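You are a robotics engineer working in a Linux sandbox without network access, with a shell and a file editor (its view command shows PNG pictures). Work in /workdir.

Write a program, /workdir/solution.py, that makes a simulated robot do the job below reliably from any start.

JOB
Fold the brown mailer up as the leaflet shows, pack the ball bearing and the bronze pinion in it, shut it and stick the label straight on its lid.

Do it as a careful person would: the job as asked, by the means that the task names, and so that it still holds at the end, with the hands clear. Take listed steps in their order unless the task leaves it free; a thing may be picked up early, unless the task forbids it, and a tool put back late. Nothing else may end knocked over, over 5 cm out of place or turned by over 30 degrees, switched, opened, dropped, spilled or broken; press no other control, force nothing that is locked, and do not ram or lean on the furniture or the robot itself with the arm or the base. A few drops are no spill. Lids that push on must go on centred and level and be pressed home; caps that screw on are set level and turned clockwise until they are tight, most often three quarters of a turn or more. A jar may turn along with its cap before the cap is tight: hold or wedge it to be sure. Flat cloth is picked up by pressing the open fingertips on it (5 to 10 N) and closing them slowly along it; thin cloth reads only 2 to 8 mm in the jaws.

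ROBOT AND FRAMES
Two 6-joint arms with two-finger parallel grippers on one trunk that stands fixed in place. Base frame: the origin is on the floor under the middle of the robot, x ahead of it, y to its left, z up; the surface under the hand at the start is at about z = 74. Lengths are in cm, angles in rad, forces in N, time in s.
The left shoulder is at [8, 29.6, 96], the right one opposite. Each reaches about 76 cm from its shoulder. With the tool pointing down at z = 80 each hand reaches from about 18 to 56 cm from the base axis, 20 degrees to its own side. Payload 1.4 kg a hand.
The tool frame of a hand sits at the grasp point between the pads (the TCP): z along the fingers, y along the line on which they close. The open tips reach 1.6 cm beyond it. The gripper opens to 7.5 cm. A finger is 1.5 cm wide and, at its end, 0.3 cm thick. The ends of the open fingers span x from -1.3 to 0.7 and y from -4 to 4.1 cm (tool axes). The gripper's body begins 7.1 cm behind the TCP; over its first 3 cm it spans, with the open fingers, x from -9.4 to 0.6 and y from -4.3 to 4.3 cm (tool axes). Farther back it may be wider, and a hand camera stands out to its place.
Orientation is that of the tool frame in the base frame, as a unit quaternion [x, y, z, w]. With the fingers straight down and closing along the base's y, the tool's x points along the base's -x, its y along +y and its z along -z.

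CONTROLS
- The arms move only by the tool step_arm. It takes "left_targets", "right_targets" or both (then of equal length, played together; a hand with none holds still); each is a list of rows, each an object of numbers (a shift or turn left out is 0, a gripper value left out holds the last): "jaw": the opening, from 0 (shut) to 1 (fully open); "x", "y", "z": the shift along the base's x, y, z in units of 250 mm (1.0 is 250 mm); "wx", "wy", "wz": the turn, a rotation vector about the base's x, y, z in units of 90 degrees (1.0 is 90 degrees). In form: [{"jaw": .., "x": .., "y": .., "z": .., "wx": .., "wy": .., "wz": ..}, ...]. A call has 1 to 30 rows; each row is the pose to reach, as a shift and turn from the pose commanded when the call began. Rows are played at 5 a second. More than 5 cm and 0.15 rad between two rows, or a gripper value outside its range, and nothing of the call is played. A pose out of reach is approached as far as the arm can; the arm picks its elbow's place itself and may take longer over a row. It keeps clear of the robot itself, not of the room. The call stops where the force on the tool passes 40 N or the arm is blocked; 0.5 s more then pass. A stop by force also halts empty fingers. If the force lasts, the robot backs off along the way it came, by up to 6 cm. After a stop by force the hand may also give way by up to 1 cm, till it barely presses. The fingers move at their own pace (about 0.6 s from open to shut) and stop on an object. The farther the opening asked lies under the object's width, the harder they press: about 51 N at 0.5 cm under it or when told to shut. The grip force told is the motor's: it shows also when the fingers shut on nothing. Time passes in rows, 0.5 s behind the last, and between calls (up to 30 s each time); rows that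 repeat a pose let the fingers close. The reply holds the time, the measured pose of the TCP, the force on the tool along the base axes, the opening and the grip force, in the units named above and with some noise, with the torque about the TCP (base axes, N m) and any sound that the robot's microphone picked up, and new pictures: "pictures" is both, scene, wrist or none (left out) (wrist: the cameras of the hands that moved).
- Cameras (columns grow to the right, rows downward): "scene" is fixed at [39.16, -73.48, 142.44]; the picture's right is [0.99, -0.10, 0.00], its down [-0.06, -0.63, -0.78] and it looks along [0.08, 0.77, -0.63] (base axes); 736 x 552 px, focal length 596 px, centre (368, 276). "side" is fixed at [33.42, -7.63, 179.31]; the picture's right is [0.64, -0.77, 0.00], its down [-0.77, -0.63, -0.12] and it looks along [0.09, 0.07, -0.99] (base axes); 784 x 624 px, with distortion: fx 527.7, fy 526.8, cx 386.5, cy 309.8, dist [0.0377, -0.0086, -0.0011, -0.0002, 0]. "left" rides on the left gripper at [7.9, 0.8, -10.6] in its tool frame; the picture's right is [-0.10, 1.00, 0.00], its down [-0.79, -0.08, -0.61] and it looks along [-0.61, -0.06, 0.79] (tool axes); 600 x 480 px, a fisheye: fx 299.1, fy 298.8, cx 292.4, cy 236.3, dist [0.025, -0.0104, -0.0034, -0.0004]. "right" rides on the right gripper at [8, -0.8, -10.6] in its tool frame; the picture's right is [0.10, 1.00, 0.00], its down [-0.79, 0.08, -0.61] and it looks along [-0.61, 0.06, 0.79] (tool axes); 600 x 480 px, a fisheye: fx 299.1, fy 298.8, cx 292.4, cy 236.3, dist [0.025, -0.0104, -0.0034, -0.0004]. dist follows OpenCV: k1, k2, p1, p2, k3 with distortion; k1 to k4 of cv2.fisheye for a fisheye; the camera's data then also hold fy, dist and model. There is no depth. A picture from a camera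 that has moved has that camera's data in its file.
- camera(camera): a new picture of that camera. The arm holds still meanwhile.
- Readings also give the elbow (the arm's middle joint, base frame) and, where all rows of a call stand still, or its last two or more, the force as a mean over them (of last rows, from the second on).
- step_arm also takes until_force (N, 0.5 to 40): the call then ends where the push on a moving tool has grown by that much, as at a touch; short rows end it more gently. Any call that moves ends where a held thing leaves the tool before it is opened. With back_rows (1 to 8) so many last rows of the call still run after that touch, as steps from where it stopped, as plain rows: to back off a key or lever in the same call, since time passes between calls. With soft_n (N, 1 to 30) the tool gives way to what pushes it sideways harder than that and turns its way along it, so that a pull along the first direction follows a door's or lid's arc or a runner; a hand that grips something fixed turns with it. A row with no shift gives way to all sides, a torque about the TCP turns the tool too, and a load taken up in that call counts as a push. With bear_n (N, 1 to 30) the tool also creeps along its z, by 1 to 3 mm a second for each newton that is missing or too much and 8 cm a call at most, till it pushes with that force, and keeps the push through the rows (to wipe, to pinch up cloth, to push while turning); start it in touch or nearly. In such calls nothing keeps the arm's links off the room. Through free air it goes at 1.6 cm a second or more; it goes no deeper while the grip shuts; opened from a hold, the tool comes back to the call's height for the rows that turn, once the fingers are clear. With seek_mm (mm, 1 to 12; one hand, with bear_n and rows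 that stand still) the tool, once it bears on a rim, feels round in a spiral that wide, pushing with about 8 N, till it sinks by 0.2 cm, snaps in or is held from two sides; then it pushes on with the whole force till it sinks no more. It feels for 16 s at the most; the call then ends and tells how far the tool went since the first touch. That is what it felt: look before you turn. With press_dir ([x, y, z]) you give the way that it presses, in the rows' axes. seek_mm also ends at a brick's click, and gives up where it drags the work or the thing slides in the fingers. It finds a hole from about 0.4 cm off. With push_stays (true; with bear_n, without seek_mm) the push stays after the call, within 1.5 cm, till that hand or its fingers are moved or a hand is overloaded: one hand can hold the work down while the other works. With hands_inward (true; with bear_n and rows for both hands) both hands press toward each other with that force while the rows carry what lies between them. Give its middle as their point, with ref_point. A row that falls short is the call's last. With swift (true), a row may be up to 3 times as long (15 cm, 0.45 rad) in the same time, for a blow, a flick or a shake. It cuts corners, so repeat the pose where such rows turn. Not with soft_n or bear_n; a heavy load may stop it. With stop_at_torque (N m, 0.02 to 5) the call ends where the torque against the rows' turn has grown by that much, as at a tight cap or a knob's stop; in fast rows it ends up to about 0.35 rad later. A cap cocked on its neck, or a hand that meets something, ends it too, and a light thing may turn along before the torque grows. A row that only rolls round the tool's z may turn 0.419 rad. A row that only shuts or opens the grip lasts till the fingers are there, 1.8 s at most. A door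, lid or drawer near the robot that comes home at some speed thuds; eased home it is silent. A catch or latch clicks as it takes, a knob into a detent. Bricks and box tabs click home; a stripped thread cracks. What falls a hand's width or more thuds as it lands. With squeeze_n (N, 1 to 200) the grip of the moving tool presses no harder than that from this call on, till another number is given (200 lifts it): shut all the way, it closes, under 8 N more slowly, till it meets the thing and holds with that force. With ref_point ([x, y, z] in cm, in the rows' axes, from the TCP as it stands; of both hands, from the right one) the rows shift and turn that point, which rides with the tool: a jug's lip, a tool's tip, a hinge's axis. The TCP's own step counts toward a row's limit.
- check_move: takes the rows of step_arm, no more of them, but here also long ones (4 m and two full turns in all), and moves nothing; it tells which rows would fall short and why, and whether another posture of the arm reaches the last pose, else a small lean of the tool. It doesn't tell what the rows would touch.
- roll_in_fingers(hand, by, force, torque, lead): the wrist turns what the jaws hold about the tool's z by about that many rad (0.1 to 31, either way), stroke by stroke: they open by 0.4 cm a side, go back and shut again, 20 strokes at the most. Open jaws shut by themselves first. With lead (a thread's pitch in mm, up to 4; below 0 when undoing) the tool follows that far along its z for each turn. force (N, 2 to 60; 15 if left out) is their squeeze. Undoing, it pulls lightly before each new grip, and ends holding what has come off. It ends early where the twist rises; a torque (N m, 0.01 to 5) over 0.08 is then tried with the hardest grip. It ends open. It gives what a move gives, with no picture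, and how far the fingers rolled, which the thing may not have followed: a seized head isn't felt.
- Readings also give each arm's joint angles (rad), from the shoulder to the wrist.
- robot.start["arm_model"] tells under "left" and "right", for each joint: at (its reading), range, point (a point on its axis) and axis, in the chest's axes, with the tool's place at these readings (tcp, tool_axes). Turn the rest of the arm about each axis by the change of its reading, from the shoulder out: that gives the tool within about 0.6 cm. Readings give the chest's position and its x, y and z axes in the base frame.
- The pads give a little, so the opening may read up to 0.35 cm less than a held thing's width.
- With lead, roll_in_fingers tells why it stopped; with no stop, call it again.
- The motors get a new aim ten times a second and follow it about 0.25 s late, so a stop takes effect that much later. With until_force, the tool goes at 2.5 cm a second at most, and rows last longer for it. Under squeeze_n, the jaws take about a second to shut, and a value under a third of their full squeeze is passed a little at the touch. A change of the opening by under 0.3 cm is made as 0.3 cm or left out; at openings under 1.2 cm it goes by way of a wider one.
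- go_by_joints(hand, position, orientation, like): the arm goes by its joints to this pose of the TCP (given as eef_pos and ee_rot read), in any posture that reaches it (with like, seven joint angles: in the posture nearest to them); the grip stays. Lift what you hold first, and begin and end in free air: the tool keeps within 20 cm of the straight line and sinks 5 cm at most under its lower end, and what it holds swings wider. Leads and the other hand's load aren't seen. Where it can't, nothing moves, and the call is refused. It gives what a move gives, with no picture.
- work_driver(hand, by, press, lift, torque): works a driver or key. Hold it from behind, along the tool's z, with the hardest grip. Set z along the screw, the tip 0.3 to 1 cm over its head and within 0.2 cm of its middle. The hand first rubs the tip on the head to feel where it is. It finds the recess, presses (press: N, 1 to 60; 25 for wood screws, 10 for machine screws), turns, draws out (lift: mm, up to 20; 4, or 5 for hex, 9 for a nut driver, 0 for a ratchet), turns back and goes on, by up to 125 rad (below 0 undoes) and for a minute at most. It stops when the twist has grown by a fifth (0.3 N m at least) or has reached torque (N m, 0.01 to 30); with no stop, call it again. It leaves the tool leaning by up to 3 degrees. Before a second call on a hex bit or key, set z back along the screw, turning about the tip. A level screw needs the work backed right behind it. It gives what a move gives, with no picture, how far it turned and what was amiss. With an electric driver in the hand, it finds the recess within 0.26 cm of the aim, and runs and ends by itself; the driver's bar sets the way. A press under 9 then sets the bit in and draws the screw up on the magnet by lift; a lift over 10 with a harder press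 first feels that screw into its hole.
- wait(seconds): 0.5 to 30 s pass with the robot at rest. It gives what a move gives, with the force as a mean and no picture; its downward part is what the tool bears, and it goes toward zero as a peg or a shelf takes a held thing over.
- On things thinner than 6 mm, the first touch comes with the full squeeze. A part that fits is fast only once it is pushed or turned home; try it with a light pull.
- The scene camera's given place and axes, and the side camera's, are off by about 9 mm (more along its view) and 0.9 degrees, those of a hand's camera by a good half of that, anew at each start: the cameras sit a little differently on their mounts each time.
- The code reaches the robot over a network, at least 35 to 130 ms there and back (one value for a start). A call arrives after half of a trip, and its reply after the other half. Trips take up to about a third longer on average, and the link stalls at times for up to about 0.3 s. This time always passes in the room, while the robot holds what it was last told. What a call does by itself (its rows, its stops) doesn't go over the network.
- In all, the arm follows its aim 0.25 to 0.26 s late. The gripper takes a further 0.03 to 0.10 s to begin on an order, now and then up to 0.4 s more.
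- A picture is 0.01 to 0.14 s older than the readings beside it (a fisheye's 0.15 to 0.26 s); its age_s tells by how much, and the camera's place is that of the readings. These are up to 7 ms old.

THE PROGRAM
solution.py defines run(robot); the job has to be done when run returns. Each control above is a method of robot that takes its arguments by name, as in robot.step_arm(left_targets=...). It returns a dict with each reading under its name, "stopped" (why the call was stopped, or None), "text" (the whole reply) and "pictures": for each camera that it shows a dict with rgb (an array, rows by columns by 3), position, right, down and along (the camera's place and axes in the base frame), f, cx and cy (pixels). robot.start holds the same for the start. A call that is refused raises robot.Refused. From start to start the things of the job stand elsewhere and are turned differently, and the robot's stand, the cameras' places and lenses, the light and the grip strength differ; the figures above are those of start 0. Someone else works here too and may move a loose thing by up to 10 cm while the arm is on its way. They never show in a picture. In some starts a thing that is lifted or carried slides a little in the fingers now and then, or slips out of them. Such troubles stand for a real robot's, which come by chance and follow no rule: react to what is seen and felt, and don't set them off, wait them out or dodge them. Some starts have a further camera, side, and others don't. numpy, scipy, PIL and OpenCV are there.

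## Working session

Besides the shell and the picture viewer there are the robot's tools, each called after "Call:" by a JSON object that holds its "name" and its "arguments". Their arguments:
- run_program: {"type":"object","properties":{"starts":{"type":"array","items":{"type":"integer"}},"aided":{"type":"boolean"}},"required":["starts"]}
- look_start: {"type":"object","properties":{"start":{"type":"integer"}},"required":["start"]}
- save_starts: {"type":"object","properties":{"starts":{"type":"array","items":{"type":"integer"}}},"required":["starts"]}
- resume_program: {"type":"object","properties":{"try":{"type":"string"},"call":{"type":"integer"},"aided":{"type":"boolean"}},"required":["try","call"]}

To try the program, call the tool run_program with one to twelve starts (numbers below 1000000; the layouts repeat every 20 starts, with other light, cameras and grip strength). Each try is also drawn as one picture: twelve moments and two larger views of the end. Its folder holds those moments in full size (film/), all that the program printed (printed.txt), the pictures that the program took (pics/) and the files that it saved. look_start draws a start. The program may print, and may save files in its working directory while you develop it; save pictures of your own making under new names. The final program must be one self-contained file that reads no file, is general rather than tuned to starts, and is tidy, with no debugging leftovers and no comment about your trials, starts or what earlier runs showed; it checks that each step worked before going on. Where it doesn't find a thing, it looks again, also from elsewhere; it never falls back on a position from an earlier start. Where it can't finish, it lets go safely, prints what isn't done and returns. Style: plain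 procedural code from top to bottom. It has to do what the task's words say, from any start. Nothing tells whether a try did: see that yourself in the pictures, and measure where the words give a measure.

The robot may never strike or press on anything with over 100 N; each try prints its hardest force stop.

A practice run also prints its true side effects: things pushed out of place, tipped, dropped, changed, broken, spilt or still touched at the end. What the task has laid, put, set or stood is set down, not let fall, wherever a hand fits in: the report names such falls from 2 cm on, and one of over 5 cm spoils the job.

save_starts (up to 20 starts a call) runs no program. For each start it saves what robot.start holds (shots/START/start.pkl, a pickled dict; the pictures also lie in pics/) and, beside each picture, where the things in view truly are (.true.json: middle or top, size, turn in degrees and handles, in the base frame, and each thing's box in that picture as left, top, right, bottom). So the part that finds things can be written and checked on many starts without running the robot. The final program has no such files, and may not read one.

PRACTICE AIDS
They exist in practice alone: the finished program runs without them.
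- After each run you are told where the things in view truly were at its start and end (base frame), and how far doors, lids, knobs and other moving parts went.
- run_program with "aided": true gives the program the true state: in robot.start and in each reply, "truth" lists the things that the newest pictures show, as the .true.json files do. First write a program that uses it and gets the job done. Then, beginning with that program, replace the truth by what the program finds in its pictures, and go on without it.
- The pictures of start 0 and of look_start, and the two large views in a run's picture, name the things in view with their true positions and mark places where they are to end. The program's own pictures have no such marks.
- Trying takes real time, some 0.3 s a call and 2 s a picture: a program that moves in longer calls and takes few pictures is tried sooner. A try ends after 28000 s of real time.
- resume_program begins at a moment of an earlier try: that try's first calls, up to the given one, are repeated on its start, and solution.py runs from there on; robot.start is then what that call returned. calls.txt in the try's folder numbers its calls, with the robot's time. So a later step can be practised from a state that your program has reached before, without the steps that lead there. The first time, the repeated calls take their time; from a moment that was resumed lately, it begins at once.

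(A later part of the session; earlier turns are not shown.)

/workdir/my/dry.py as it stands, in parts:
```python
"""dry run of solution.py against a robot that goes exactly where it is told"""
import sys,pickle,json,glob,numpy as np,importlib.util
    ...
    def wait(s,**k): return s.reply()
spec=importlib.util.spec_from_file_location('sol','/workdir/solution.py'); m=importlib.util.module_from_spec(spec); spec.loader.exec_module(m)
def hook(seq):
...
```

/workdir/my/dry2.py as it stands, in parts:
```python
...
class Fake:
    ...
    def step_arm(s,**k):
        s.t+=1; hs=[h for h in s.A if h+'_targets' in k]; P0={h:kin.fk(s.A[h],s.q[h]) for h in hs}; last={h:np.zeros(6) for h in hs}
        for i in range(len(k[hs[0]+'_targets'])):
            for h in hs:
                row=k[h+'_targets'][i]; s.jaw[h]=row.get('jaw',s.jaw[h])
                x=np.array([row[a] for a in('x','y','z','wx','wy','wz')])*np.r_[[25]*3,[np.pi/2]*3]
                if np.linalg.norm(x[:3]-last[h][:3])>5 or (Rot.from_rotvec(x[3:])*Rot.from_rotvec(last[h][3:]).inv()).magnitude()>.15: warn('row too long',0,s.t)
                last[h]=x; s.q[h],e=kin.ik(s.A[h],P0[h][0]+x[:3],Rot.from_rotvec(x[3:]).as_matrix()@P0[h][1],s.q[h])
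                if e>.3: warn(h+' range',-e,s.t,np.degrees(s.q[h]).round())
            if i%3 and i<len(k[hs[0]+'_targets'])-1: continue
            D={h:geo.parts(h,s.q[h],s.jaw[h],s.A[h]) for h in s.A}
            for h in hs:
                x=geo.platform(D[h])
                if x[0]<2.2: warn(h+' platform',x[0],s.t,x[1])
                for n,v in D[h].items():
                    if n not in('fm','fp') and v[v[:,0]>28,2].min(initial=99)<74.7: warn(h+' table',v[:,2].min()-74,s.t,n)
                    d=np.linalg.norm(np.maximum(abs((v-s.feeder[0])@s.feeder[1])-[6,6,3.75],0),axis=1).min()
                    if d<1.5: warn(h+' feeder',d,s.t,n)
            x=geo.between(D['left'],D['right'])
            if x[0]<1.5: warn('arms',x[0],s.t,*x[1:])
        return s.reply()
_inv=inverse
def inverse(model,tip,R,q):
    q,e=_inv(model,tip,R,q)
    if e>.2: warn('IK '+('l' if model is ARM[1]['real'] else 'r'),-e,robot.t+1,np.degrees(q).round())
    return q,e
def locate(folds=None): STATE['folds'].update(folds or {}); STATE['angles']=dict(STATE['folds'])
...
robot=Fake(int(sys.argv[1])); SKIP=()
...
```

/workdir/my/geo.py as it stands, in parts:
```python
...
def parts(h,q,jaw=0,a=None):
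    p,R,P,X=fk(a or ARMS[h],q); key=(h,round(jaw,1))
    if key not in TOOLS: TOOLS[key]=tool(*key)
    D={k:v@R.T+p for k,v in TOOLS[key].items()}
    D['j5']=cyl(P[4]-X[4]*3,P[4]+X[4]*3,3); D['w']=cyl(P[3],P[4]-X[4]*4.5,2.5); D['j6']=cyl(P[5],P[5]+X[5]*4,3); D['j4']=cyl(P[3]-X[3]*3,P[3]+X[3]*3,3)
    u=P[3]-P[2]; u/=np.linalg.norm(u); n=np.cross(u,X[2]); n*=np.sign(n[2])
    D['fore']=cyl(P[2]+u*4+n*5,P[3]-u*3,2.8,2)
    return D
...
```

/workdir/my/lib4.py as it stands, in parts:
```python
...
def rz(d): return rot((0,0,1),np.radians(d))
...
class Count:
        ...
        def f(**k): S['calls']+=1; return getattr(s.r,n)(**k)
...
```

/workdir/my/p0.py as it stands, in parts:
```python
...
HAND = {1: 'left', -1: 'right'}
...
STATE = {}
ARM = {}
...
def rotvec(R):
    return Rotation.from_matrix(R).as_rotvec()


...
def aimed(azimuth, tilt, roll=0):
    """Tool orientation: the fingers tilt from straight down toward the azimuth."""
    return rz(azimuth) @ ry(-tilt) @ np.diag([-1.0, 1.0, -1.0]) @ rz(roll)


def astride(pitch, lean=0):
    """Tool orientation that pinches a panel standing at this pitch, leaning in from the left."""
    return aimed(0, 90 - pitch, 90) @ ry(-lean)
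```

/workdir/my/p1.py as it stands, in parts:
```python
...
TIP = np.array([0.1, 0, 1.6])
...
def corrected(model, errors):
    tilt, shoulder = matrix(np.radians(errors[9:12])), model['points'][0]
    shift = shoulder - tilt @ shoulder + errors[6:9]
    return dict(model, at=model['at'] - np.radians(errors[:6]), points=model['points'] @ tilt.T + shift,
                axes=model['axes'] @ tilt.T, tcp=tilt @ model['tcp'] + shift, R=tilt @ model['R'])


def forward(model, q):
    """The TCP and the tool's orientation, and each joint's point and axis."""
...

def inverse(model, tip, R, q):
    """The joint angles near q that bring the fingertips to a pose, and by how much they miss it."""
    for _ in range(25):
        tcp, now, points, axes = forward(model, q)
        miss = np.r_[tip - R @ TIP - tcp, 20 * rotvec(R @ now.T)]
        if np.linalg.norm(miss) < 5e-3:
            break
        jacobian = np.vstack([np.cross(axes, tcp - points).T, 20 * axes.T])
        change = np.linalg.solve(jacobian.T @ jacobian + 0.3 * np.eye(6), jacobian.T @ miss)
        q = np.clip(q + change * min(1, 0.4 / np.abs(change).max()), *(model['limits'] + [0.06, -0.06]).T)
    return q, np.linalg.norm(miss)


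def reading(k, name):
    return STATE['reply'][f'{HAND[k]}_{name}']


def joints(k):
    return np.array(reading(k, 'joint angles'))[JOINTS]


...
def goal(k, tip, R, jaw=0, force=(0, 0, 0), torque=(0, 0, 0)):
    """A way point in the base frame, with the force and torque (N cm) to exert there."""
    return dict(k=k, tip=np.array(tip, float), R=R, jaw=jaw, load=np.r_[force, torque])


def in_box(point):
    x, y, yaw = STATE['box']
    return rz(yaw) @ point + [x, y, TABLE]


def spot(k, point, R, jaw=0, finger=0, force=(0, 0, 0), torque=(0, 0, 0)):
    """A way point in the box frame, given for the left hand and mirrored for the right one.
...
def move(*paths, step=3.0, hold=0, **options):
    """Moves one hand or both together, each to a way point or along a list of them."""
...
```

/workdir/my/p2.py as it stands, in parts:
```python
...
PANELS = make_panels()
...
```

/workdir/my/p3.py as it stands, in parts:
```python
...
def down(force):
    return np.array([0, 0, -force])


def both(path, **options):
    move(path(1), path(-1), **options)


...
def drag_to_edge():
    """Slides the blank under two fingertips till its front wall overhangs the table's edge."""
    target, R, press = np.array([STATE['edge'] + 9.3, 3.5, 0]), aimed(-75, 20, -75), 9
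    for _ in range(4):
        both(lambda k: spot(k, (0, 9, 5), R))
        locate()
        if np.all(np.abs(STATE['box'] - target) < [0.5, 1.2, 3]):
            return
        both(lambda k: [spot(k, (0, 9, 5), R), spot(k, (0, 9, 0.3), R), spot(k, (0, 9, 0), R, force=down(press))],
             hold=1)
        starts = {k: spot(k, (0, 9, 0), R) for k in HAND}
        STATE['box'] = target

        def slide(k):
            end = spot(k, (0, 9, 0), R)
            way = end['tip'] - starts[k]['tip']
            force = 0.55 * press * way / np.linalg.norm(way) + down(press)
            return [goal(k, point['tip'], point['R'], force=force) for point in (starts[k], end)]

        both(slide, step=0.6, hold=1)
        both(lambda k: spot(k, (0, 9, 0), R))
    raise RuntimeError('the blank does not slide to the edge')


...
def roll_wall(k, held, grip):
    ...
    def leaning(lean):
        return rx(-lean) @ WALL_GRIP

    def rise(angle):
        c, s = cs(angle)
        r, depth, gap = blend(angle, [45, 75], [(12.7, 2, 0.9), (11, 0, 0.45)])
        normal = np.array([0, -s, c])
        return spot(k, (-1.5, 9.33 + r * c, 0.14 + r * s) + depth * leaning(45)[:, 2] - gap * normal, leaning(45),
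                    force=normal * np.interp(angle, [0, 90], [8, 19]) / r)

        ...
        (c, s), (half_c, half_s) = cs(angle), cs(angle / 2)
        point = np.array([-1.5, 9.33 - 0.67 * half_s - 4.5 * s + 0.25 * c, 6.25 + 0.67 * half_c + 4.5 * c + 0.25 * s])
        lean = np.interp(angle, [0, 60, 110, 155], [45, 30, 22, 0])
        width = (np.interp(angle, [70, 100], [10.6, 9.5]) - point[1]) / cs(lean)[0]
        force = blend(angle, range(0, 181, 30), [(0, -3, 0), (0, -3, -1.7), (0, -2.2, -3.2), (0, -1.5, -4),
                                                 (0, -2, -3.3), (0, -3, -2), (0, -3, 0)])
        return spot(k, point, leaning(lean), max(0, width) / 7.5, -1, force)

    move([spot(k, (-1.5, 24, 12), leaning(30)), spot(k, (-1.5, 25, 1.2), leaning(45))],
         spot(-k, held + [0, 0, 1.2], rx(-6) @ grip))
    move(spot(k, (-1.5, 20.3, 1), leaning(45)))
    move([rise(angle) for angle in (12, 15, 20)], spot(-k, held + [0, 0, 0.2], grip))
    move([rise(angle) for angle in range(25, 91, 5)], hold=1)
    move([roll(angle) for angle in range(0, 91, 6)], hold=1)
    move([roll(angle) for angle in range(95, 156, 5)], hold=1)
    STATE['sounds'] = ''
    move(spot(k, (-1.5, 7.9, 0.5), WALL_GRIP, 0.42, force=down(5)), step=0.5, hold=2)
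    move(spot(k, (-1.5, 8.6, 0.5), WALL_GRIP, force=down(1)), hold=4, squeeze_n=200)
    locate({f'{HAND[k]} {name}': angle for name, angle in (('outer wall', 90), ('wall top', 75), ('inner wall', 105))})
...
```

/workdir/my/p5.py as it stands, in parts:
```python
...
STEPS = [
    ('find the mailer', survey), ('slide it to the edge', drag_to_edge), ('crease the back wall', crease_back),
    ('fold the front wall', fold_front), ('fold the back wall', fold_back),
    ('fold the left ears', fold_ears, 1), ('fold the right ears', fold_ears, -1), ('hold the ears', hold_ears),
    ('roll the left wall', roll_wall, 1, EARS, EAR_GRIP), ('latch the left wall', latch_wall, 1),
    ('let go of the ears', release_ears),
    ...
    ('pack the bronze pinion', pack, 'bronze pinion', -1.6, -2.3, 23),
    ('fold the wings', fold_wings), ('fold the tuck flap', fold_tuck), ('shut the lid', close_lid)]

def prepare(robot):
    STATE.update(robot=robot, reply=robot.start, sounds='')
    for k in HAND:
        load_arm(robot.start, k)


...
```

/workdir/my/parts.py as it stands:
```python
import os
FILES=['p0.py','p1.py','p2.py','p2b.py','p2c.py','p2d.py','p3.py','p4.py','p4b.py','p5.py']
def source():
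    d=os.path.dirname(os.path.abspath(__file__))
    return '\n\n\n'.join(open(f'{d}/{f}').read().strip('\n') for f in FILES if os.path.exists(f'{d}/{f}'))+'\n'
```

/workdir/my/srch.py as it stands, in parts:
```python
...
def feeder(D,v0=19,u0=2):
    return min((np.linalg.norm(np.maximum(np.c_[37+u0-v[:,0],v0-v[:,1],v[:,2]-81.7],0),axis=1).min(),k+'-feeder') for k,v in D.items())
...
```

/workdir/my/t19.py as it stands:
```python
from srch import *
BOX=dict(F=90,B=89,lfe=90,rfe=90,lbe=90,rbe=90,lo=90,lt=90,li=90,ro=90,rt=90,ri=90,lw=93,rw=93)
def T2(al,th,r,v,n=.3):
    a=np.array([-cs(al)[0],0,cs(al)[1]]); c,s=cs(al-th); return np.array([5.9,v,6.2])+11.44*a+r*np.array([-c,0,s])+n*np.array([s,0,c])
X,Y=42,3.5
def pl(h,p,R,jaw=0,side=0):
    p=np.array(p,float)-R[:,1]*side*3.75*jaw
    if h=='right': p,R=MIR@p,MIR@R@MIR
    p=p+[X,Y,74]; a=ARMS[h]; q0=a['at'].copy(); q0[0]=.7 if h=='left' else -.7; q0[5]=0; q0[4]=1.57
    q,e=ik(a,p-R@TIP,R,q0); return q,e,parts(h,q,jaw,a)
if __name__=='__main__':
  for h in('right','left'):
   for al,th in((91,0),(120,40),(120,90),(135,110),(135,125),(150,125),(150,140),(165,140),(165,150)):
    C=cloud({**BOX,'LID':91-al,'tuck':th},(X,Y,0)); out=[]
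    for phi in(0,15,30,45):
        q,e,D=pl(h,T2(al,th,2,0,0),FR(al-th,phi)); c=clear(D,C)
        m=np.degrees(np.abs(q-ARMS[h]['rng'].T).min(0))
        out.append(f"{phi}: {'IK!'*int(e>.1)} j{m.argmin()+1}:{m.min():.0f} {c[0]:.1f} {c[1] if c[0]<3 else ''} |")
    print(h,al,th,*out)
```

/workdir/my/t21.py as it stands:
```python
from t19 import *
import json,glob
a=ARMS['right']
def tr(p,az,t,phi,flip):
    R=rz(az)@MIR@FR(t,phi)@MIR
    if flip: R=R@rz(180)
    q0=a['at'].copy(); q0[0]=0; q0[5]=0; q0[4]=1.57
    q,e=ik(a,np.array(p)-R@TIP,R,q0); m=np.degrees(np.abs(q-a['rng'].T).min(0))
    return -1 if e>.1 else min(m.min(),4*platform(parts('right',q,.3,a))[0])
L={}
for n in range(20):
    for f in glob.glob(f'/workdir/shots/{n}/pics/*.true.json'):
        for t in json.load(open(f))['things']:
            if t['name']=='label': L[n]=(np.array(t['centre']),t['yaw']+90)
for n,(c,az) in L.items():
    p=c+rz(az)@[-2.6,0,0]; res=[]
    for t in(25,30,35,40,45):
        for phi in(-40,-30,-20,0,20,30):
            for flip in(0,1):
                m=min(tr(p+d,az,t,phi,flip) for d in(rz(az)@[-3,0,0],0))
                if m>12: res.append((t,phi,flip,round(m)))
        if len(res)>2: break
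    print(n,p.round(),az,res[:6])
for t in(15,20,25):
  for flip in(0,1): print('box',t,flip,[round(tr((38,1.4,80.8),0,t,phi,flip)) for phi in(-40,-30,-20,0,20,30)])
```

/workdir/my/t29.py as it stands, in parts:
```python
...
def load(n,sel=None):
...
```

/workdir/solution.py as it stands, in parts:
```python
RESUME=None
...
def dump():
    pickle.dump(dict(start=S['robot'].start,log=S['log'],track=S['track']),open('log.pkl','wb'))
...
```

```bash
cd /workdir/my; cat > t32.py <<'E'
exec(open('t21.py').read().split('for n,(c,az)')[0])
T=(30,35,40,45,50)
for box in((41,3.5,0),(43,2,15),(43,2,22),(44,0,20),(44,0,27)):
    print(box,*[[round(min(tr(np.r_[box[:2],80.8]+rz(box[2])@[-2.9+d,-2.1,z],box[2],t,0,flip) for d,z in((0,0),(-3,0),(0,5)))) for t in T] for flip in(0,1)])
for n,(c,az) in sorted(L.items(),key=lambda x:x[1][1]):
    p=c+rz(az)@[-2.6,0,0]
    print(n,p.round(),az,*[[round(min(tr(p+d,az,t,0,flip) for d in(rz(az)@[-2.3,0,0],0,[2,0,7]))) for t in T] for flip in(0,1)])
E
python3 t32.py
```

```text
(41, 3.5, 0) [18, 24, 30, 36, 40] [-1, -1, -1, -1, -1]
(43, 2, 15) [25, 30, 36, 40, 42] [10, 8, 7, 6, 5]
(43, 2, 22) [27, 31, 37, 39, 42] [17, 16, 15, 15, 14]
(44, 0, 20) [29, 34, 37, 41, 46] [18, 17, 16, 15, 15]
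(44, 0, 27) [27, 30, 33, 37, 42] [21, 24, 24, 24, 24]
7 [ 48. -25.  82.] -30.0 [38, 43, 47, 51, 55] [-1, -1, -1, -1, -1]
5 [ 46. -28.  82.] -22.0 [30, 32, 35, 39, 42] [9, 7, 6, 5, 4]
12 [ 44. -28.  82.] -20.0 [22, 24, 27, 30, 34] [7, 9, 8, 8, 7]
3 [ 46. -28.  82.] -15.0 [23, 26, 29, 33, 37] [12, 15, 16, 15, 15]
8 [ 45. -28.  82.] -9.0 [15, 18, 21, 25, 29] [7, 10, 13, 17, 22]
4 [ 45. -32.  82.] -1.0 [10, 13, 16, 20, 25] [11, 14, 17, 21, 26]
1 [ 42. -33.  82.] 0.0 [2, 4, 8, 12, 17] [6, 8, 12, 16, 20]
15 [ 46. -32.  82.] 1.0 [12, 14, 18, 22, 26] [14, 17, 20, 24, 29]
17 [ 46. -32.  82.] 6.0 [10, 13, 16, 21, 25] [16, 19, 22, 26, 31]
13 [ 41. -34.  82.] 7.0 [-1, 2, 5, 9, 14] [9, 11, 15, 18, 23]
9 [ 47. -35.  82.] 12.0 [13, 15, 14, 13, 13] [26, 28, 31, 35, 39]
11 [ 44. -31.  82.] 12.0 [6, 9, 12, 16, 21] [15, 18, 21, 25, 29]
19 [ 46. -34.  82.] 16.0 [11, 11, 10, 9, 9] [25, 28, 31, 34, 38]
18 [ 43. -35.  82.] 18.0 [7, 5, 4, 3, 3] [23, 26, 28, 32, 35]
2 [ 45. -34.  82.] 20.0 [7, 6, 4, 4, 3] [27, 30, 33, 36, 40]
6 [ 46. -28.  82.] 22.0 [11, 14, 13, 12, 12] [24, 27, 30, 34, 38]
14 [ 48. -34.  82.] 22.0 [7, 5, 3, 2, 2] [35, 38, 41, 44, 48]
10 [ 45. -32.  82.] 30.0 [-1, -1, -1, -1, -1] [33, 36, 38, 41, 45]
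16 [ 46. -31.  82.] 32.0 [-1, -1, -1, -1, -1] [36, 38, 41, 44, 47]
0 [ 45. -35.  82.] 36.0 [-1, -1, -1, -1, -1] [33, 38, 43, 48, 52]
```

```bash
cd /workdir/my; cat > p4b.py <<'E'
# ---------------------------------------------------------------- labelling

LID = 6.2
LABEL_PLACE = np.array([-0.3, -2.1, LID])


def turn_box(target):
    """Slides the shut box to a new pose, clamped between the two hands."""
    R = aimed(-40, 35, -40)

    def clamp(k, v, z=2.5, force=0):
        return spot(k, (0, v, z), R, force=(0, -force, 0))

    both(lambda k: [clamp(k, 15, 12), clamp(k, 11.5), clamp(k, 9.6), clamp(k, 9.6, force=4)], step=2, hold=1)
    start, paths = STATE['box'], {1: [], -1: []}
    for part in np.linspace(0.1, 1, 10):
        STATE['box'] = start + (target - start) * part
        for k in HAND:
            paths[k].append(clamp(k, 9.6, force=4))
    both(paths.get, hold=1)
    both(lambda k: [clamp(k, 9.6), clamp(k, 11.5), clamp(k, 15, 12)], step=2)
    locate()


def over_feeder():
    move(goal(-1, (45, -30, 92), aimed(0, 5), 1), hold=1)
    return find_label()


def peel_label():
    """Pinches the label's free end between level jaws and draws it up off the feeder."""
    move(spot(-1, (-3, 22, 17), WALL_GRIP, 1))
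    centre, heading = over_feeder()
    STATE['roll'] = 90 if heading > 3 else -90
    if STATE['roll'] > 0:
        move(spot(-1, (-3, 22, 17), WALL_GRIP))
        turn_box(np.array([43.5, 1, 22]))
        move(spot(-1, (-3, 22, 17), WALL_GRIP, 1))
        centre, heading = over_feeder()

    def at(ahead, up, jaw=0):
        return goal(-1, centre + rz(heading) @ [ahead, 0, up], aimed(heading, 47, STATE['roll']), jaw)

    move([at(-4, 9, 0.3), at(-5, 3, 0.3)], hold=1)
    centre, heading = find_label()
    move([at(-4.8, 0, 0.3), at(-2.6, 0, 0.3)], step=1, hold=1)
    move(at(-2.6, 0), hold=4)
    move([at(-2.4, 1.5), at(-1.8, 3)], step=0.5, hold=1)
    move([at(-0.5, 5), at(0, 9)], step=0.7, hold=1)


def stick_label():
    """Lays the label's far end on the lid, holds it with the left fingertips, lets go and presses it on."""
    def at(ahead, up, jaw=0, pitch=28):
        return goal(-1, in_box(LABEL_PLACE + [ahead, 0, up]), aimed(STATE['box'][2], 90 - pitch, STATE['roll']), jaw)

    def dab(ahead, up=0.2, force=0):
        return spot(1, LABEL_PLACE + [ahead, 0, up], astride(95, 55), force=down(force))

    move([at(-2, 10), at(-2.2, 5)], spot(1, (-2, 10, 12), aimed(-45, 45), 1), hold=1)
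    locate()
    move([at(-1.8, 3.2), at(-2.3, 2), at(-2.6, 0.7)], step=0.6, hold=1)
    move([spot(1, (4, 14, 14), astride(95, 55)), spot(1, (4, 4, 10), astride(95, 55)), dab(2.8, 1.4), dab(2.8, force=6)],
         hold=2)
    move(at(-2.6, 0.7, 0.15), hold=3)
    move([at(-4, 0.8, 0.15), at(-6.5, 1, 0.15), at(-7, 4, 0.15, 32)], step=0.6)
    move(dab(2.8, 1.4), goal(-1, in_box((-6, -20, 17)), aimed(STATE['box'][2], 40, STATE['roll']), 0.3))
    for ahead in (1, -1, -3):
        move([dab(ahead, 1.4), dab(ahead, force=6), dab(ahead, force=6), dab(ahead, 1.4)])
    move([spot(1, (0, 6, 13), astride(95, 55)), spot(1, (-2, 10, 14), aimed(-45, 45), 1)], hold=1)
    locate()
    move(spot(1, (-5, 20, 18), aimed(-20, 25), 1))


E
sed -i "s/('shut the lid', close_lid)\]/('shut the lid', close_lid),\n    ('peel the label', peel_label), ('stick the label on', stick_label)]/" p5.py
cat > dry_extra.py <<'E'
def find_label(*a): t=robot.T['label']; return np.array(t['centre']),t['yaw']+90
E
for n in 2 1 7 0 13; do echo "-- $n"; python3 dry2.py $n | grep -v 'right table.*plate'; done
```

```text
-- 2
19 peel the label right feeder 0.5 201 fp
calls 214
-- 1
-- 7
-- 0
-- 13
11 roll the right wall right feeder 0.0 132 plate
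19 peel the label right feeder 0.6 201 fm
calls 214Traceback (most recent call last):
  File "/workdir/my/dry2.py", line 60, in <module>
    robot=Fake(int(sys.argv[1])); SKIP=()
  File "/workdir/my/dry2.py", line 21, in __init__
    f=s.T['label feeder']; s.feeder=(np.array(f['centre']),rz(f['yaw']+90))
      ~~~^^^^^^^^^^^^^^^^
KeyError: 'label feeder'
Traceback (most recent call last):
  File "/workdir/my/dry2.py", line 60, in <module>
    robot=Fake(int(sys.argv[1])); SKIP=()
  File "/workdir/my/dry2.py", line 21, in __init__
    f=s.T['label feeder']; s.feeder=(np.array(f['centre']),rz(f['yaw']+90))
      ~~~^^^^^^^^^^^^^^^^
KeyError: 'label feeder'
Traceback (most recent call last):
  File "/workdir/my/dry2.py", line 60, in <module>
    robot=Fake(int(sys.argv[1])); SKIP=()
  File "/workdir/my/dry2.py", line 21, in __init__
    f=s.T['label feeder']; s.feeder=(np.array(f['centre']),rz(f['yaw']+90))
      ~~~^^^^^^^^^^^^^^^^
KeyError: 'label feeder'
```

```bash
cd /workdir/my; sed -i "s/f=s.T\['label feeder'\]; s.feeder=(np.array(f\['centre'\]),rz(f\['yaw'\]+90))/f=s.T['label']; s.feeder=(f['centre']+rz(f['yaw']+90)@[4.45,0,-3.8],rz(f['yaw']+90))/" dry2.py; cat > dryall.sh <<'E'
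seq 0 19 | xargs -P2 -I{} sh -c "python3 dry2.py {} \"$1\" 2>&1 | grep -v -E 'right table.*plate|^calls|peel the label right feeder 0.[3-9] [0-9]* f[mp]' | sed 's/^/{}: /'"
E
sh dryall.sh
```

```text
1: 11 roll the right wall right feeder 0.6 132 plate
1: 20 stick the label on arms 0.1 199 fm plate
0: 11 roll the right wall right feeder 1.4 132 plate
3: 20 stick the label on arms 0.1 199 fm plate
4: 20 stick the label on arms 0.1 199 fm plate
5: 20 stick the label on arms 0.1 199 fm plate
7: 20 stick the label on arms 0.1 198 fm plate
8: 20 stick the label on arms 0.1 199 fm plate
10: 11 roll the right wall right feeder 1.0 132 fm
12: 20 stick the label on arms 0.1 199 fm plate
13: 11 roll the right wall right feeder 0.0 132 plate
15: 20 stick the label on arms 0.1 199 fm plate
16: 11 roll the right wall right feeder 1.4 132 fm
18: 11 roll the right wall right feeder 0.5 132 plate
```

```bash
cd /workdir/my; python3 - <<'E'
s=open('p3.py').read()
s=s.replace("spot(k, (-1.5, 24, 12), leaning(30)), spot(k, (-1.5, 25, 1.2), leaning(45))","spot(k, (-4, 23, 12), leaning(30)), spot(k, (-4, 24.2, 1.2), leaning(45))")
open('p3.py','w').write(s)
s=open('p4b.py').read()
s=s.replace("spot(1, (-2, 10, 12), aimed(-45, 45), 1), hold=1)","spot(1, (3, 2, 16), aimed(-75, 15), 1), hold=1)").replace("spot(1, (-2, 10, 14), aimed(-45, 45), 1)]","spot(1, (0, 2, 14), aimed(-75, 15), 1)]")
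s=s.replace("move([spot(1, (4, 14, 14), astride(95, 55)), spot(1, (4, 4, 10)","move([spot(1, (5, 8, 15), astride(95, 55)), spot(1, (4, 4, 10)")
open('p4b.py','w').write(s)
E
sh dryall.sh
```

```text
0: 11 roll the right wall right feeder 1.4 132 plate
0: 20 stick the label on arms 0.7 204 fm fp
1: 11 roll the right wall right feeder 0.6 132 plate
3: 20 stick the label on arms 1.1 198 fm fm
2: 20 stick the label on arms 0.7 204 fm fp
4: 20 stick the label on arms 1.2 198 fm fm
5: 20 stick the label on arms 1.0 198 fm fm
6: 20 stick the label on arms 0.7 204 fm fp
7: 20 stick the label on arms 0.7 198 fm fm
8: 20 stick the label on arms 1.3 198 fm fm
9: 20 stick the label on arms 0.7 204 fm fp
11: 20 stick the label on arms 0.7 204 fm fp
10: 11 roll the right wall right feeder 1.0 132 fm
10: 20 stick the label on arms 0.7 204 fm fp
12: 20 stick the label on arms 1.3 198 fm fm
13: 11 roll the right wall right feeder 0.0 132 plate
13: 20 stick the label on arms 0.7 204 fm fp
14: 20 stick the label on arms 0.7 204 fm fp
15: 20 stick the label on arms 1.1 198 fm fm
16: 11 roll the right wall right feeder 1.4 132 fm
16: 20 stick the label on arms 0.7 204 fm fp
17: 20 stick the label on arms 0.7 204 fm fp
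18: 11 roll the right wall right feeder 0.5 132 plate
18: 20 stick the label on arms 0.7 204 fm fp
19: 20 stick the label on arms 0.7 204 fm fp
```

```bash
cd /workdir/my; sed -i "s/if d<1.5: warn(h+' feeder',d,s.t,n)/if d<1.5: warn(h+' feeder',d,s.t,n,'row',i,kin.fk(s.A[h],s.q[h])[0],s.feeder[0])/" dry2.py; python3 dry2.py 13 | grep -v table;  python3 dry2.py 10 | grep -v table; python3 -c "
import json,glob
for n in (13,10,2):
  print({t['name']:(t['centre'],t['yaw']) for f in glob.glob(f'/workdir/shots/{n}/pics/*.true.json') for t in json.load(open(f))['things'] if 'label' in t['name']})"
```

```text
11 roll the right wall right feeder 0.0 132 plate row 0 [ 36.3 -18.1  75.9] [ 47.8 -33.   77.7]
19 peel the label right feeder 0.6 201 fm row 0 [ 40.1 -33.9  82.8] [ 47.8 -33.   77.7]
20 stick the label on arms 0.7 204 fm fp
calls 214
11 roll the right wall right feeder 1.0 132 fm row 0 [ 36.3 -18.1  75.9] [ 51.3 -28.1  77.7]
19 peel the label right feeder 0.4 201 fp row 0 [ 44.7 -32.   82.6] [ 51.3 -28.1  77.7]
20 stick the label on arms 0.7 204 fm fp
calls 214
{'label': ([43.4, -33.5, 81.5], -83.0), 'label feeder': ([47.8, -32.9, 77.7], -83.0)}
{'label': ([47.4, -30.3, 81.5], -60.0)}
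{'label': ([47.3, -33.3, 81.5], -70.0), 'label feeder': ([51.5, -31.7, 77.7], -70.0)}
```

```bash
cd /workdir/my; python3 - <<'E'
s=open('p3.py').read()
s=s.replace("spot(k, (-4, 23, 12), leaning(30)), spot(k, (-4, 24.2, 1.2), leaning(45))","spot(k, (-4, 22, 12), leaning(30)), spot(k, (-5, 24.2, 1.2), leaning(45))")
s=s.replace("spot(k, (-1.5, 20.3, 1), leaning(45))","spot(k, (-3.5, 20.3, 1), leaning(45))")
s=s.replace("""        return spot(k, (-1.5, 9.33 + r * c, 0.14 + r * s) + depth * leaning(45)[:, 2] - gap * normal, leaning(45),
                    force=normal * np.interp(angle, [0, 90], [8, 19]) / r)""","""        point = np.interp(angle, [30, 75], [-3.8, -1.5]), 9.33 + r * c, 0.14 + r * s
        return spot(k, point + depth * leaning(45)[:, 2] - gap * normal, leaning(45),
                    force=normal * np.interp(angle, [0, 90], [8, 19]) / r)""")
s=s.replace("9.3, 3.5, 0]","9.3, 4, 0]").replace("[0.5, 1.2, 3]","[0.5, 1, 2.5]")
open('p3.py','w').write(s)
s=open('p4b.py').read()
s=s.replace("spot(1, (3, 2, 16), aimed(-75, 15), 1), hold=1)","spot(1, (5, 2, 16), aimed(-75, 15), 1), hold=1)")
open('p4b.py','w').write(s)
E
sh dryall.sh | grep -v '204 fm fp'
cat > dev.py <<'E'


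# ================================================================ development harness
import pickle, time, os
np.set_printoptions(precision=1, suppress=True, linewidth=200)
DEV = dict(calls=0, truth={}, log=[], gauge=np.zeros(3), stage=0)
SHORT = {'front wall': 'front', 'back wall': 'back', 'tuck flap': 'tuck', 'left lid wing': 'left wing', 'right lid wing': 'right wing'}
def abbr(n): return ''.join(w[0] for w in n.split()) if ' ' in n else n[:2].upper()
class Spy:
    def __init__(s, r): s.r = r; s.start = r.start; s.Refused = r.Refused; s.note(r.start)
    def note(s, r):
        for t in r.get('truth', []): DEV['truth'][t['name']] = t
    def __getattr__(s, n):
        def f(**k):
            DEV['calls'] += 1
            if n == 'step_arm' and FILM and FILM[0] <= DEV['stage'] <= FILM[1]: k['pictures'] = 'scene'
            r = getattr(s.r, n)(**k); s.note(r)
            if n == 'step_arm':
                odd = [f'{a}: {v}'[:120] for a, v in r.items() if isinstance(v, str) and a != 'text']
                line = f"{DEV['calls']} " + ' '.join(f"{h[0]} F{np.array(r[h + '_force']).round().astype(int)} w{r[h + '_width']}" for h in HAND.values() if h + '_targets' in k) + ' '.join([''] + odd)
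                if 'pictures' in k: line += ' ' + true_text()
                DEV['full'].write(line + '\n')
            return r
        return f
def true_box():
    m = DEV['truth'].get('brown mailer')
    return m and np.array([*m['centre'][:2], (m['yaw'] + 270) % 360 - 180.]) + DEV['gauge']
def true_folds(): return {SHORT.get(n[13:], n[13:]): t['now'] for n, t in DEV['truth'].items() if 'now' in t and SHORT.get(n[13:], n[13:]) in PANELS}
def true_text():
    if not DEV['truth']: return ''
    old = DEV.setdefault('shown', {}); new = {n: a for n, a in true_folds().items() if abs(a - old.get(n, 0)) > 2}; old.update(new)
    return f"{true_box()} t{DEV['truth']['brown mailer']['tilt']} " + ' '.join(f'{abbr(n)}={a:.0f}' for n, a in new.items())
def say(*a): print(*a, file=DEV['full']); DEV['full'].flush()
def record(kind, views, **more):
    DEV['log'].append(dict(kind=kind, stage=DEV['stage'], calls=DEV['calls'], truth=dict(DEV['truth']), gauge=DEV['gauge'], **more,
        views=[{k: v for k, v in w.items() if k not in ('rgb', 'red', 'yellow', 'warm', 'table', 'card', 'trust')} for w in views]))
_make_view = make_view
def make_view(picture): return dict(_make_view(picture), jpg=cv2.imencode('.png', picture['rgb'])[1])
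_look = look
def look(camera):
    v = _look(camera); DEV.setdefault('recent', []).append(v); del DEV['recent'][:-6]; return v
_calibrate = calibrate
def calibrate(*a):
    ok = _calibrate(*a)
    if DEV['truth']: DEV['gauge'] = np.zeros(3); DEV['gauge'] = STATE['box'] - true_box()
    say('calibrated', ok, STATE['box'], 'gauge', DEV['gauge'], list(STATE['cameras']), ARM[1]['errors'], ARM[-1]['errors']); return ok
_locate = locate
def locate(*a, **k):
    before = STATE['box']; DEV['recent'] = []
    try: return _locate(*a, **k)
    finally:
        record('box', DEV['recent'], before=before, folds=dict(STATE['folds']), box=STATE['box'])
        text = f"  @{DEV['calls']} box {STATE['box']} moved {STATE['box'] - before} n{STATE.get('matches', 0):.0f}"
        if DEV['truth']:
            error = STATE['box'] - true_box(); T = true_folds()
            text += f" ERR {error} " + true_text() + ' | ' + ' '.join(f'{abbr(n)}:{a:.0f}/{T.get(n, 0):.0f}' for n, a in STATE['angles'].items() if abs(a - T.get(n, 0)) > 4)
            if CHEAT and np.abs(error[:2]).max() > .5: STATE['box'] = true_box(); text += ' CHEAT'
        else: text += ' '.join(f' {abbr(n)}:{a:.0f}' for n, a in STATE['angles'].items() if abs(a - STATE['folds'][n]) > 4)
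        say(text)
def run(robot):
    DEV['full'] = open('full.txt', 'w'); spy = Spy(robot); marks = {}
    if RESUME:
        st = pickle.loads(RESUME); ARM.update(st['ARM']); STATE.update(st['STATE'], robot=spy, reply=robot.start); DEV.update(st['DEV'])
    else: prepare(spy)
    _steps = list(STEPS)
    def wrap(i, text, step, *args):
        def f():
            if i < DEV['stage'] or i >= END: return
            DEV['stage'] = i; say('==', i, text, '@', DEV['calls'])
            marks[i] = (DEV['calls'], pickle.dumps(dict(ARM=ARM, STATE={k: v for k, v in STATE.items() if k not in ('robot', 'reply', 'views')}, DEV={k: DEV[k] for k in ('calls', 'gauge', 'stage', 'truth')})))
            step(*args)
        return text, f
    STEPS[:] = [wrap(i, *s) for i, s in enumerate(_steps)]
    try: _run(spy)
    finally:
        STEPS[:] = _steps; say('END', true_text()); pickle.dump(marks, open('marks.pkl', 'wb')); pickle.dump(DEV['log'], open('log.pkl', 'wb'))
E
cat > dev_extra.py <<'E'
def find_part(name):
    views = [look(c) for c in (*STATE['cameras'], 1)]; record('part', views, name=name); return DEV['truth'][name]['centre'] + DEV['gauge'] * [1, 1, 0]
def find_label():
    views = [look(c) for c in (*STATE['cameras'], -1)]; record('label', views); t = DEV['truth']['label']; return t['centre'] + DEV['gauge'] * [1, 1, 0], t['yaw'] + 90 + DEV['gauge'][2]
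E
cat > mk.py <<'E'
"""mk.py [RUNDIR STAGE] [NAME=VALUE...] -> solution.py with harness;  mk.py final -> plain"""
import sys,glob,pickle
sys.path.insert(0,'/workdir/my'); from parts import source
a=[x for x in sys.argv[1:] if '=' not in x]; opts=[x for x in sys.argv[1:] if '=' in x]; s=source()
if a!=['final']:
    res=None
    if a:
        d=glob.glob(f'/workdir/runs/{a[0]}*')[0]; call,res=pickle.load(open(d+'/marks.pkl','rb'))[int(a[1])]; print('resume',d.split('/')[-1],'call',call)
    s+='\n_run = run; _prepare = prepare; CHEAT = 0; FILM = None; END = 99\n'+''.join(o+'\n' for o in opts)+'RESUME = %r\n'%res+open('/workdir/my/dev.py').read().replace('    else: prepare(spy)\n','    else: _prepare(spy)\n')+'def prepare(robot): pass\n'+open('/workdir/my/dev_extra.py').read()
open('/workdir/solution.py','w').write(s); compile(s,'solution.py','exec'); print(len(source().splitlines()),'lines')
E
python3 mk.py CHEAT=1
```

```text
1: 11 roll the right wall right platform 1.7 130 cam
0: 11 roll the right wall right platform 1.7 130 cam
2: 11 roll the right wall right platform 1.7 130 cam
3: 11 roll the right wall right platform 1.7 130 cam
4: 11 roll the right wall right platform 1.7 130 cam
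5: 11 roll the right wall right platform 1.7 130 cam
7: 11 roll the right wall right platform 1.7 130 cam
7: 20 stick the label on arms 1.2 198 fm plate
6: 11 roll the right wall right platform 1.7 130 cam
8: 11 roll the right wall right platform 1.7 130 cam
9: 11 roll the right wall right platform 1.7 130 cam
10: 11 roll the right wall right platform 1.7 130 cam
11: 11 roll the right wall right platform 1.7 130 cam
12: 11 roll the right wall right platform 1.7 130 cam
13: 11 roll the right wall right platform 1.7 130 cam
13: 11 roll the right wall right feeder 1.3 132 plate row 0 [ 34.1 -17.6  75.9] [ 47.8 -33.   77.7]
14: 11 roll the right wall right platform 1.7 130 cam
15: 11 roll the right wall right platform 1.7 130 cam
17: 11 roll the right wall right platform 1.7 130 cam
16: 11 roll the right wall right platform 1.7 130 cam
18: 11 roll the right wall right platform 1.7 130 cam
19: 11 roll the right wall right platform 1.7 130 cam
1091 lines
```

```bash
cd /workdir/my; sed -i 's/spot(k, (-5, 24.2, 1.2), leaning(45))/spot(k, (-3.8, 24.2, 1.2), leaning(45))/' p3.py; cat >> dry_extra.py <<'E'
def usecal(n):
    A=pickle.load(open(f'/workdir/my/cal_{n}.pkl','rb'))[0]; c=calibrate
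    def cal(*a):
        for k in HAND: ARM[k].update(errors=A[k]['errors'],real=corrected(ARM[k]['nominal'],A[k]['errors']))
        return c(*a)
    globals().update(calibrate=cal,table_edge=lambda v:{2:27.35,7:27.2,16:27.6,11:28.75}[n])
E
for n in 2 7 16 11; do python3 dry2.py $n "usecal($n)" | grep -E 'platform|IK|range|arms|long'; echo; done
```

```text
4 fold the back wall right platform 2.1 67 cam
20 stick the label on arms 1.0 198 fm plate


5 fold the left ears IK l -1.2 78 [  2.  62.  39.  85.  58. -22.]
6 fold the right ears IK r -0.4 93 [12. 65. 33. 85. 59. -7.]
```

```bash
cd /workdir/my; python3 - <<'E'
s=open('p1.py').read()
old=s[s.index('def inverse'):s.index('def reading')]
new='''def inverse(model, tip, R, q):
    """The joint angles near q that bring the fingertips to a pose, and by how much they miss it.

    At a joint's limit the orientation gives way sooner than the position.
    """
    low, high = (model['limits'] + [0.06, -0.06]).T
    for _ in range(25):
        tcp, now, points, axes = forward(model, q)
        miss = np.r_[tip - tcp - now @ TIP, 6 * rotvec(R @ now.T)]
        if np.linalg.norm(miss) < 3e-3:
            break
        jacobian = np.vstack([np.cross(axes, tcp + now @ TIP - points).T, 6 * axes.T])
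        for _ in range(2):
            change = np.linalg.solve(jacobian.T @ jacobian + 0.2 * np.eye(6), jacobian.T @ miss)
            jacobian[:, ((q <= low) & (change < 0)) | ((q >= high) & (change > 0))] = 0
        q = np.clip(q + change * 0.4 / max(0.4, np.abs(change).max()), low, high)
    return q, np.linalg.norm(miss)


'''
open('p1.py','w').write(s.replace(old,new))
E
sed -i 's/if e>.2: warn/if e>.1: warn/' dry2.py; for n in 11 2; do python3 dry2.py $n "usecal($n)" | grep -E 'platform|IK|range|arms|long|calls'; done; python3 mk.py CHEAT=1
```

```text
calls 214
calls 214
1097 lines
```

Call:
{"name": "run_program", "arguments": {"starts": [2], "aided": true}}

```text
start 2: the program ran to its end; ended at 201 s after 135 calls; force stops 1, the hardest at 40 N; side effects: rp box right inner is still touched; picture: runs/056_start2/film.png
truly, at the start (base frame, cm): brown mailer middle [43.0, -0.7, 74.1], turned -83.0 degrees; ball bearing middle [45.4, 35.4, 76.0], turned -93.0 degrees; brown mailer inside top [43.4, -0.7, 74.3], turned -83.0 degrees; bronze pinion middle [55.4, 35.0, 76.0], turned -93.0 degrees; label middle [47.3, -33.3, 81.5], turned -70.0 degrees; brown mailer right front ear middle [35.6, -13.3, 74.1], turned to -0.0 degrees (shut 90.0, open 0.0); brown mailer front wall middle [34.1, -1.8, 74.1], turned to 0.0 degrees (shut 90.0, open 0.0); brown mailer right outer wall middle [44.4, -13.0, 74.1], turned to -0.0 degrees (shut 90.0, open 0.0); brown mailer right wall top middle [44.8, -16.4, 74.1], turned to 0.0 degrees (shut 90.0, open 0.0); brown mailer right inner wall middle [45.2, -19.7, 74.1], turned to 0.0 degrees (shut 90.0, open 0.0); brown mailer left front ear middle [32.9, 9.8, 74.1], turned to -0.0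 degrees (shut 90.0, open 0.0); brown mailer right back ear middle [53.1, -11.2, 74.1], turned to 0.0 degrees (shut 90.0, open 0.0); brown mailer back wall middle [51.9, 0.3, 74.1], turned to -0.0 degrees (shut 90.0, open 0.0); brown mailer left outer wall middle [41.5, 11.6, 74.1], turned to -0.0 degrees (shut 90.0, open 0.0); label feeder middle [51.5, -31.7, 77.7], turned -70.0 degrees; brown mailer left wall top middle [41.1, 15.0, 74.1], turned to 0.0 degrees (shut 90.0, open 0.0)
truly, at the end (base frame, cm): brown mailer middle [37.6, 3.5, 74.2], turned -90.0 degrees; ball bearing middle [45.4, 35.4, 76.0], turned -93.0 degrees; brown mailer inside top [38.0, 3.5, 74.3], turned -90.0 degrees; bronze pinion middle [55.4, 35.0, 76.0], turned -93.0 degrees; label middle [47.3, -33.3, 81.5], turned -70.0 degrees; brown mailer right inner wall middle [37.6, -15.6, 74.1], turned to 0.4 degrees (shut 90.0, open 0.0); brown mailer right wall top middle [37.6, -12.3, 74.2], turned to 0.1 degrees (shut 90.0, open 0.0); brown mailer right outer wall middle [37.6, -8.9, 74.2], turned to -0.7 degrees (shut 90.0, open 0.0); brown mailer left lid wing middle [55.0, 13.9, 77.5], turned to 0.0 degrees (shut 90.0, open 0.0); brown mailer tuck flap middle [63.0, 3.4, 79.8], turned to -0.0 degrees (shut 90.0, open 0.0); brown mailer right back ear middle [46.3, -8.2, 75.0], turned to 0.0 degrees (shut 90.0, open 0.0); brown mailer right front ear middle [30.0, -7.6, 77.1], turned to -38.2 degrees (shut 90.0, open 0.0); brown mailer lid middle [54.9, 3.5, 77.5], turned to -0.4 degrees (shut 90.0, open 0.0); brown mailer left back ear middle [46.4, 15.1, 75.0], turned to 0.0 degrees (shut 90.0, open 0.0); brown mailer right lid wing middle [55.0, -7.0, 77.6], turned to 0.1 degrees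 (shut 90.0, open 0.0); brown mailer back wall middle [46.5, 3.5, 75.0], turned to 16.5 degrees (shut 90.0, open 0.0)
truly, parts that move: brown mailer right front ear turns from 90 (shut) to 0 (open) degrees: -0 at the start, -77.2 to -0 on the way, -38.2 at the end; brown mailer front wall turns from 90 (shut) to 0 (open) degrees: 0 at the start, 0 to 161 on the way, 87.6 at the end; brown mailer right outer wall turns from 90 (shut) to 0 (open) degrees: -0 at the start, -0.7 to 2 on the way, -0.7 at the end; brown mailer right wall top turns from 90 (shut) to 0 (open) degrees: 0 at the start, 0 to 0.1 on the way, 0.1 at the end; brown mailer right inner wall turns from 90 (shut) to 0 (open) degrees: 0 at the start, 0 to 0.4 on the way, 0.4 at the end; brown mailer left front ear turns from 90 (shut) to 0 (open) degrees: -0 at the start, -77.2 to -0 on the way, -38.3 at the end; brown mailer right back ear turns from 90 (shut) to 0 (open) degrees: 0 at the start, 0 to 0.1 on the way, 0 at the end; brown mailer back wall turns from 90 (shut) to 0 (open) degrees: -0 at the start, -0 to 53.7 on the way, 16.5 at the end
Stopped, as the arm stopped: stopped in row 6 (right hand): the force on the tool passed its limit at 40 N (the readings are from after the stop); the commanded pose is now the measured one. Not done: fold the back wall, fold the left ears, fold the right ears, hold the ears, roll the left wall, latch the left wall, let go of the ears, roll the right wall, latch the right wall, set the box down, pack the ball bearing, pack the bronze pinion, fold the wings, fold the tuck flap, shut the lid, peel the label, stick the label on
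```

```bash
cd /workdir; cut -c1-200 runs/056_start2/full.txt | grep -v -E '^[0-9]+ .*w7.[45]$' | cut -c1-220 | tail -42
```

```text
== 0 find the mailer @ 0
calibrated True [42.3 -0.5  6.7] gauge [-0.7  0.2 -0.3] ['scene', 'side'] [ 0.4  0.6  0.   1.6  1.6 -0.5  0.  -0.1 -0.1  0.1 -0.5 -0.  -0.2 -0.3  0.1  0.3  0.3  0.1] [ 0.4  0.5  0.2  1.4  1.3  1.9 -0.
== 1 slide it to the edge @ 103
104 l F[-1  1  0] w0.0 r F[-5 -1  1] w0.0
  @108 box [42.3 -0.5  6.7] moved [ 0.  0. -0.] n648 ERR [ 0.  0. -0.] [42.3 -0.5  6.7] t0  | 
109 l F[-1  1 11] w0.0 r F[-1  0 11] w0.0
110 l F[ 4 -2 10] w0.0 r F[ 5 -2  8] w0.0
111 l F[1 1 1] w0.0 r F[2 0 2] w0.0
112 l F[ 1  0 -2] w0.0 r F[-1  0 -2] w0.0
  @116 box [37.   3.6  0. ] moved [ 0.3 -0.4  0. ] n492 ERR [-0.   0.1  0.4] [37.   3.6 -0.3] t0  | 
== 2 crease the back wall @ 116
117 l F[ 1 -2  0] w7.5 r F[-5  0  2] w0.0
118 l F[0 1 0] w7.5 r F[-2  1 26] w0.0
121 r F[ 1 -1 27] w0.0
  @125 box [37.   3.5 -0. ] moved [-0.  -0.1 -0.1] n269 ERR [ 0.1 -0.1  0.3] [36.9  3.7 -0.3] t0 BA=14 | 
== 3 fold the front wall @ 125
129 l F[0 0 0] w0.0
  @133 box [37.   3.5 -0. ] moved [ 0. -0. -0.] n347 ERR [-0.  -0.   0.3] [37.   3.6 -0.3] t0 rfe=-38 FR=88 lfe=-38 | 
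== 4 fold the back wall @ 133
134 l F[-5  0  2] w0.0 r F[3 2 0] w0.0
135 l F[-1  0  0] w0.0 r F[0 0 2] w0.0 stopped: stopped in row 6 (right hand): the force on the tool passed its limit at 40 N (the readings are from after the  stops so far: 1, the hardest at 40 N sto
END [36.9  3.7 -0.3] t0 BA=16
```

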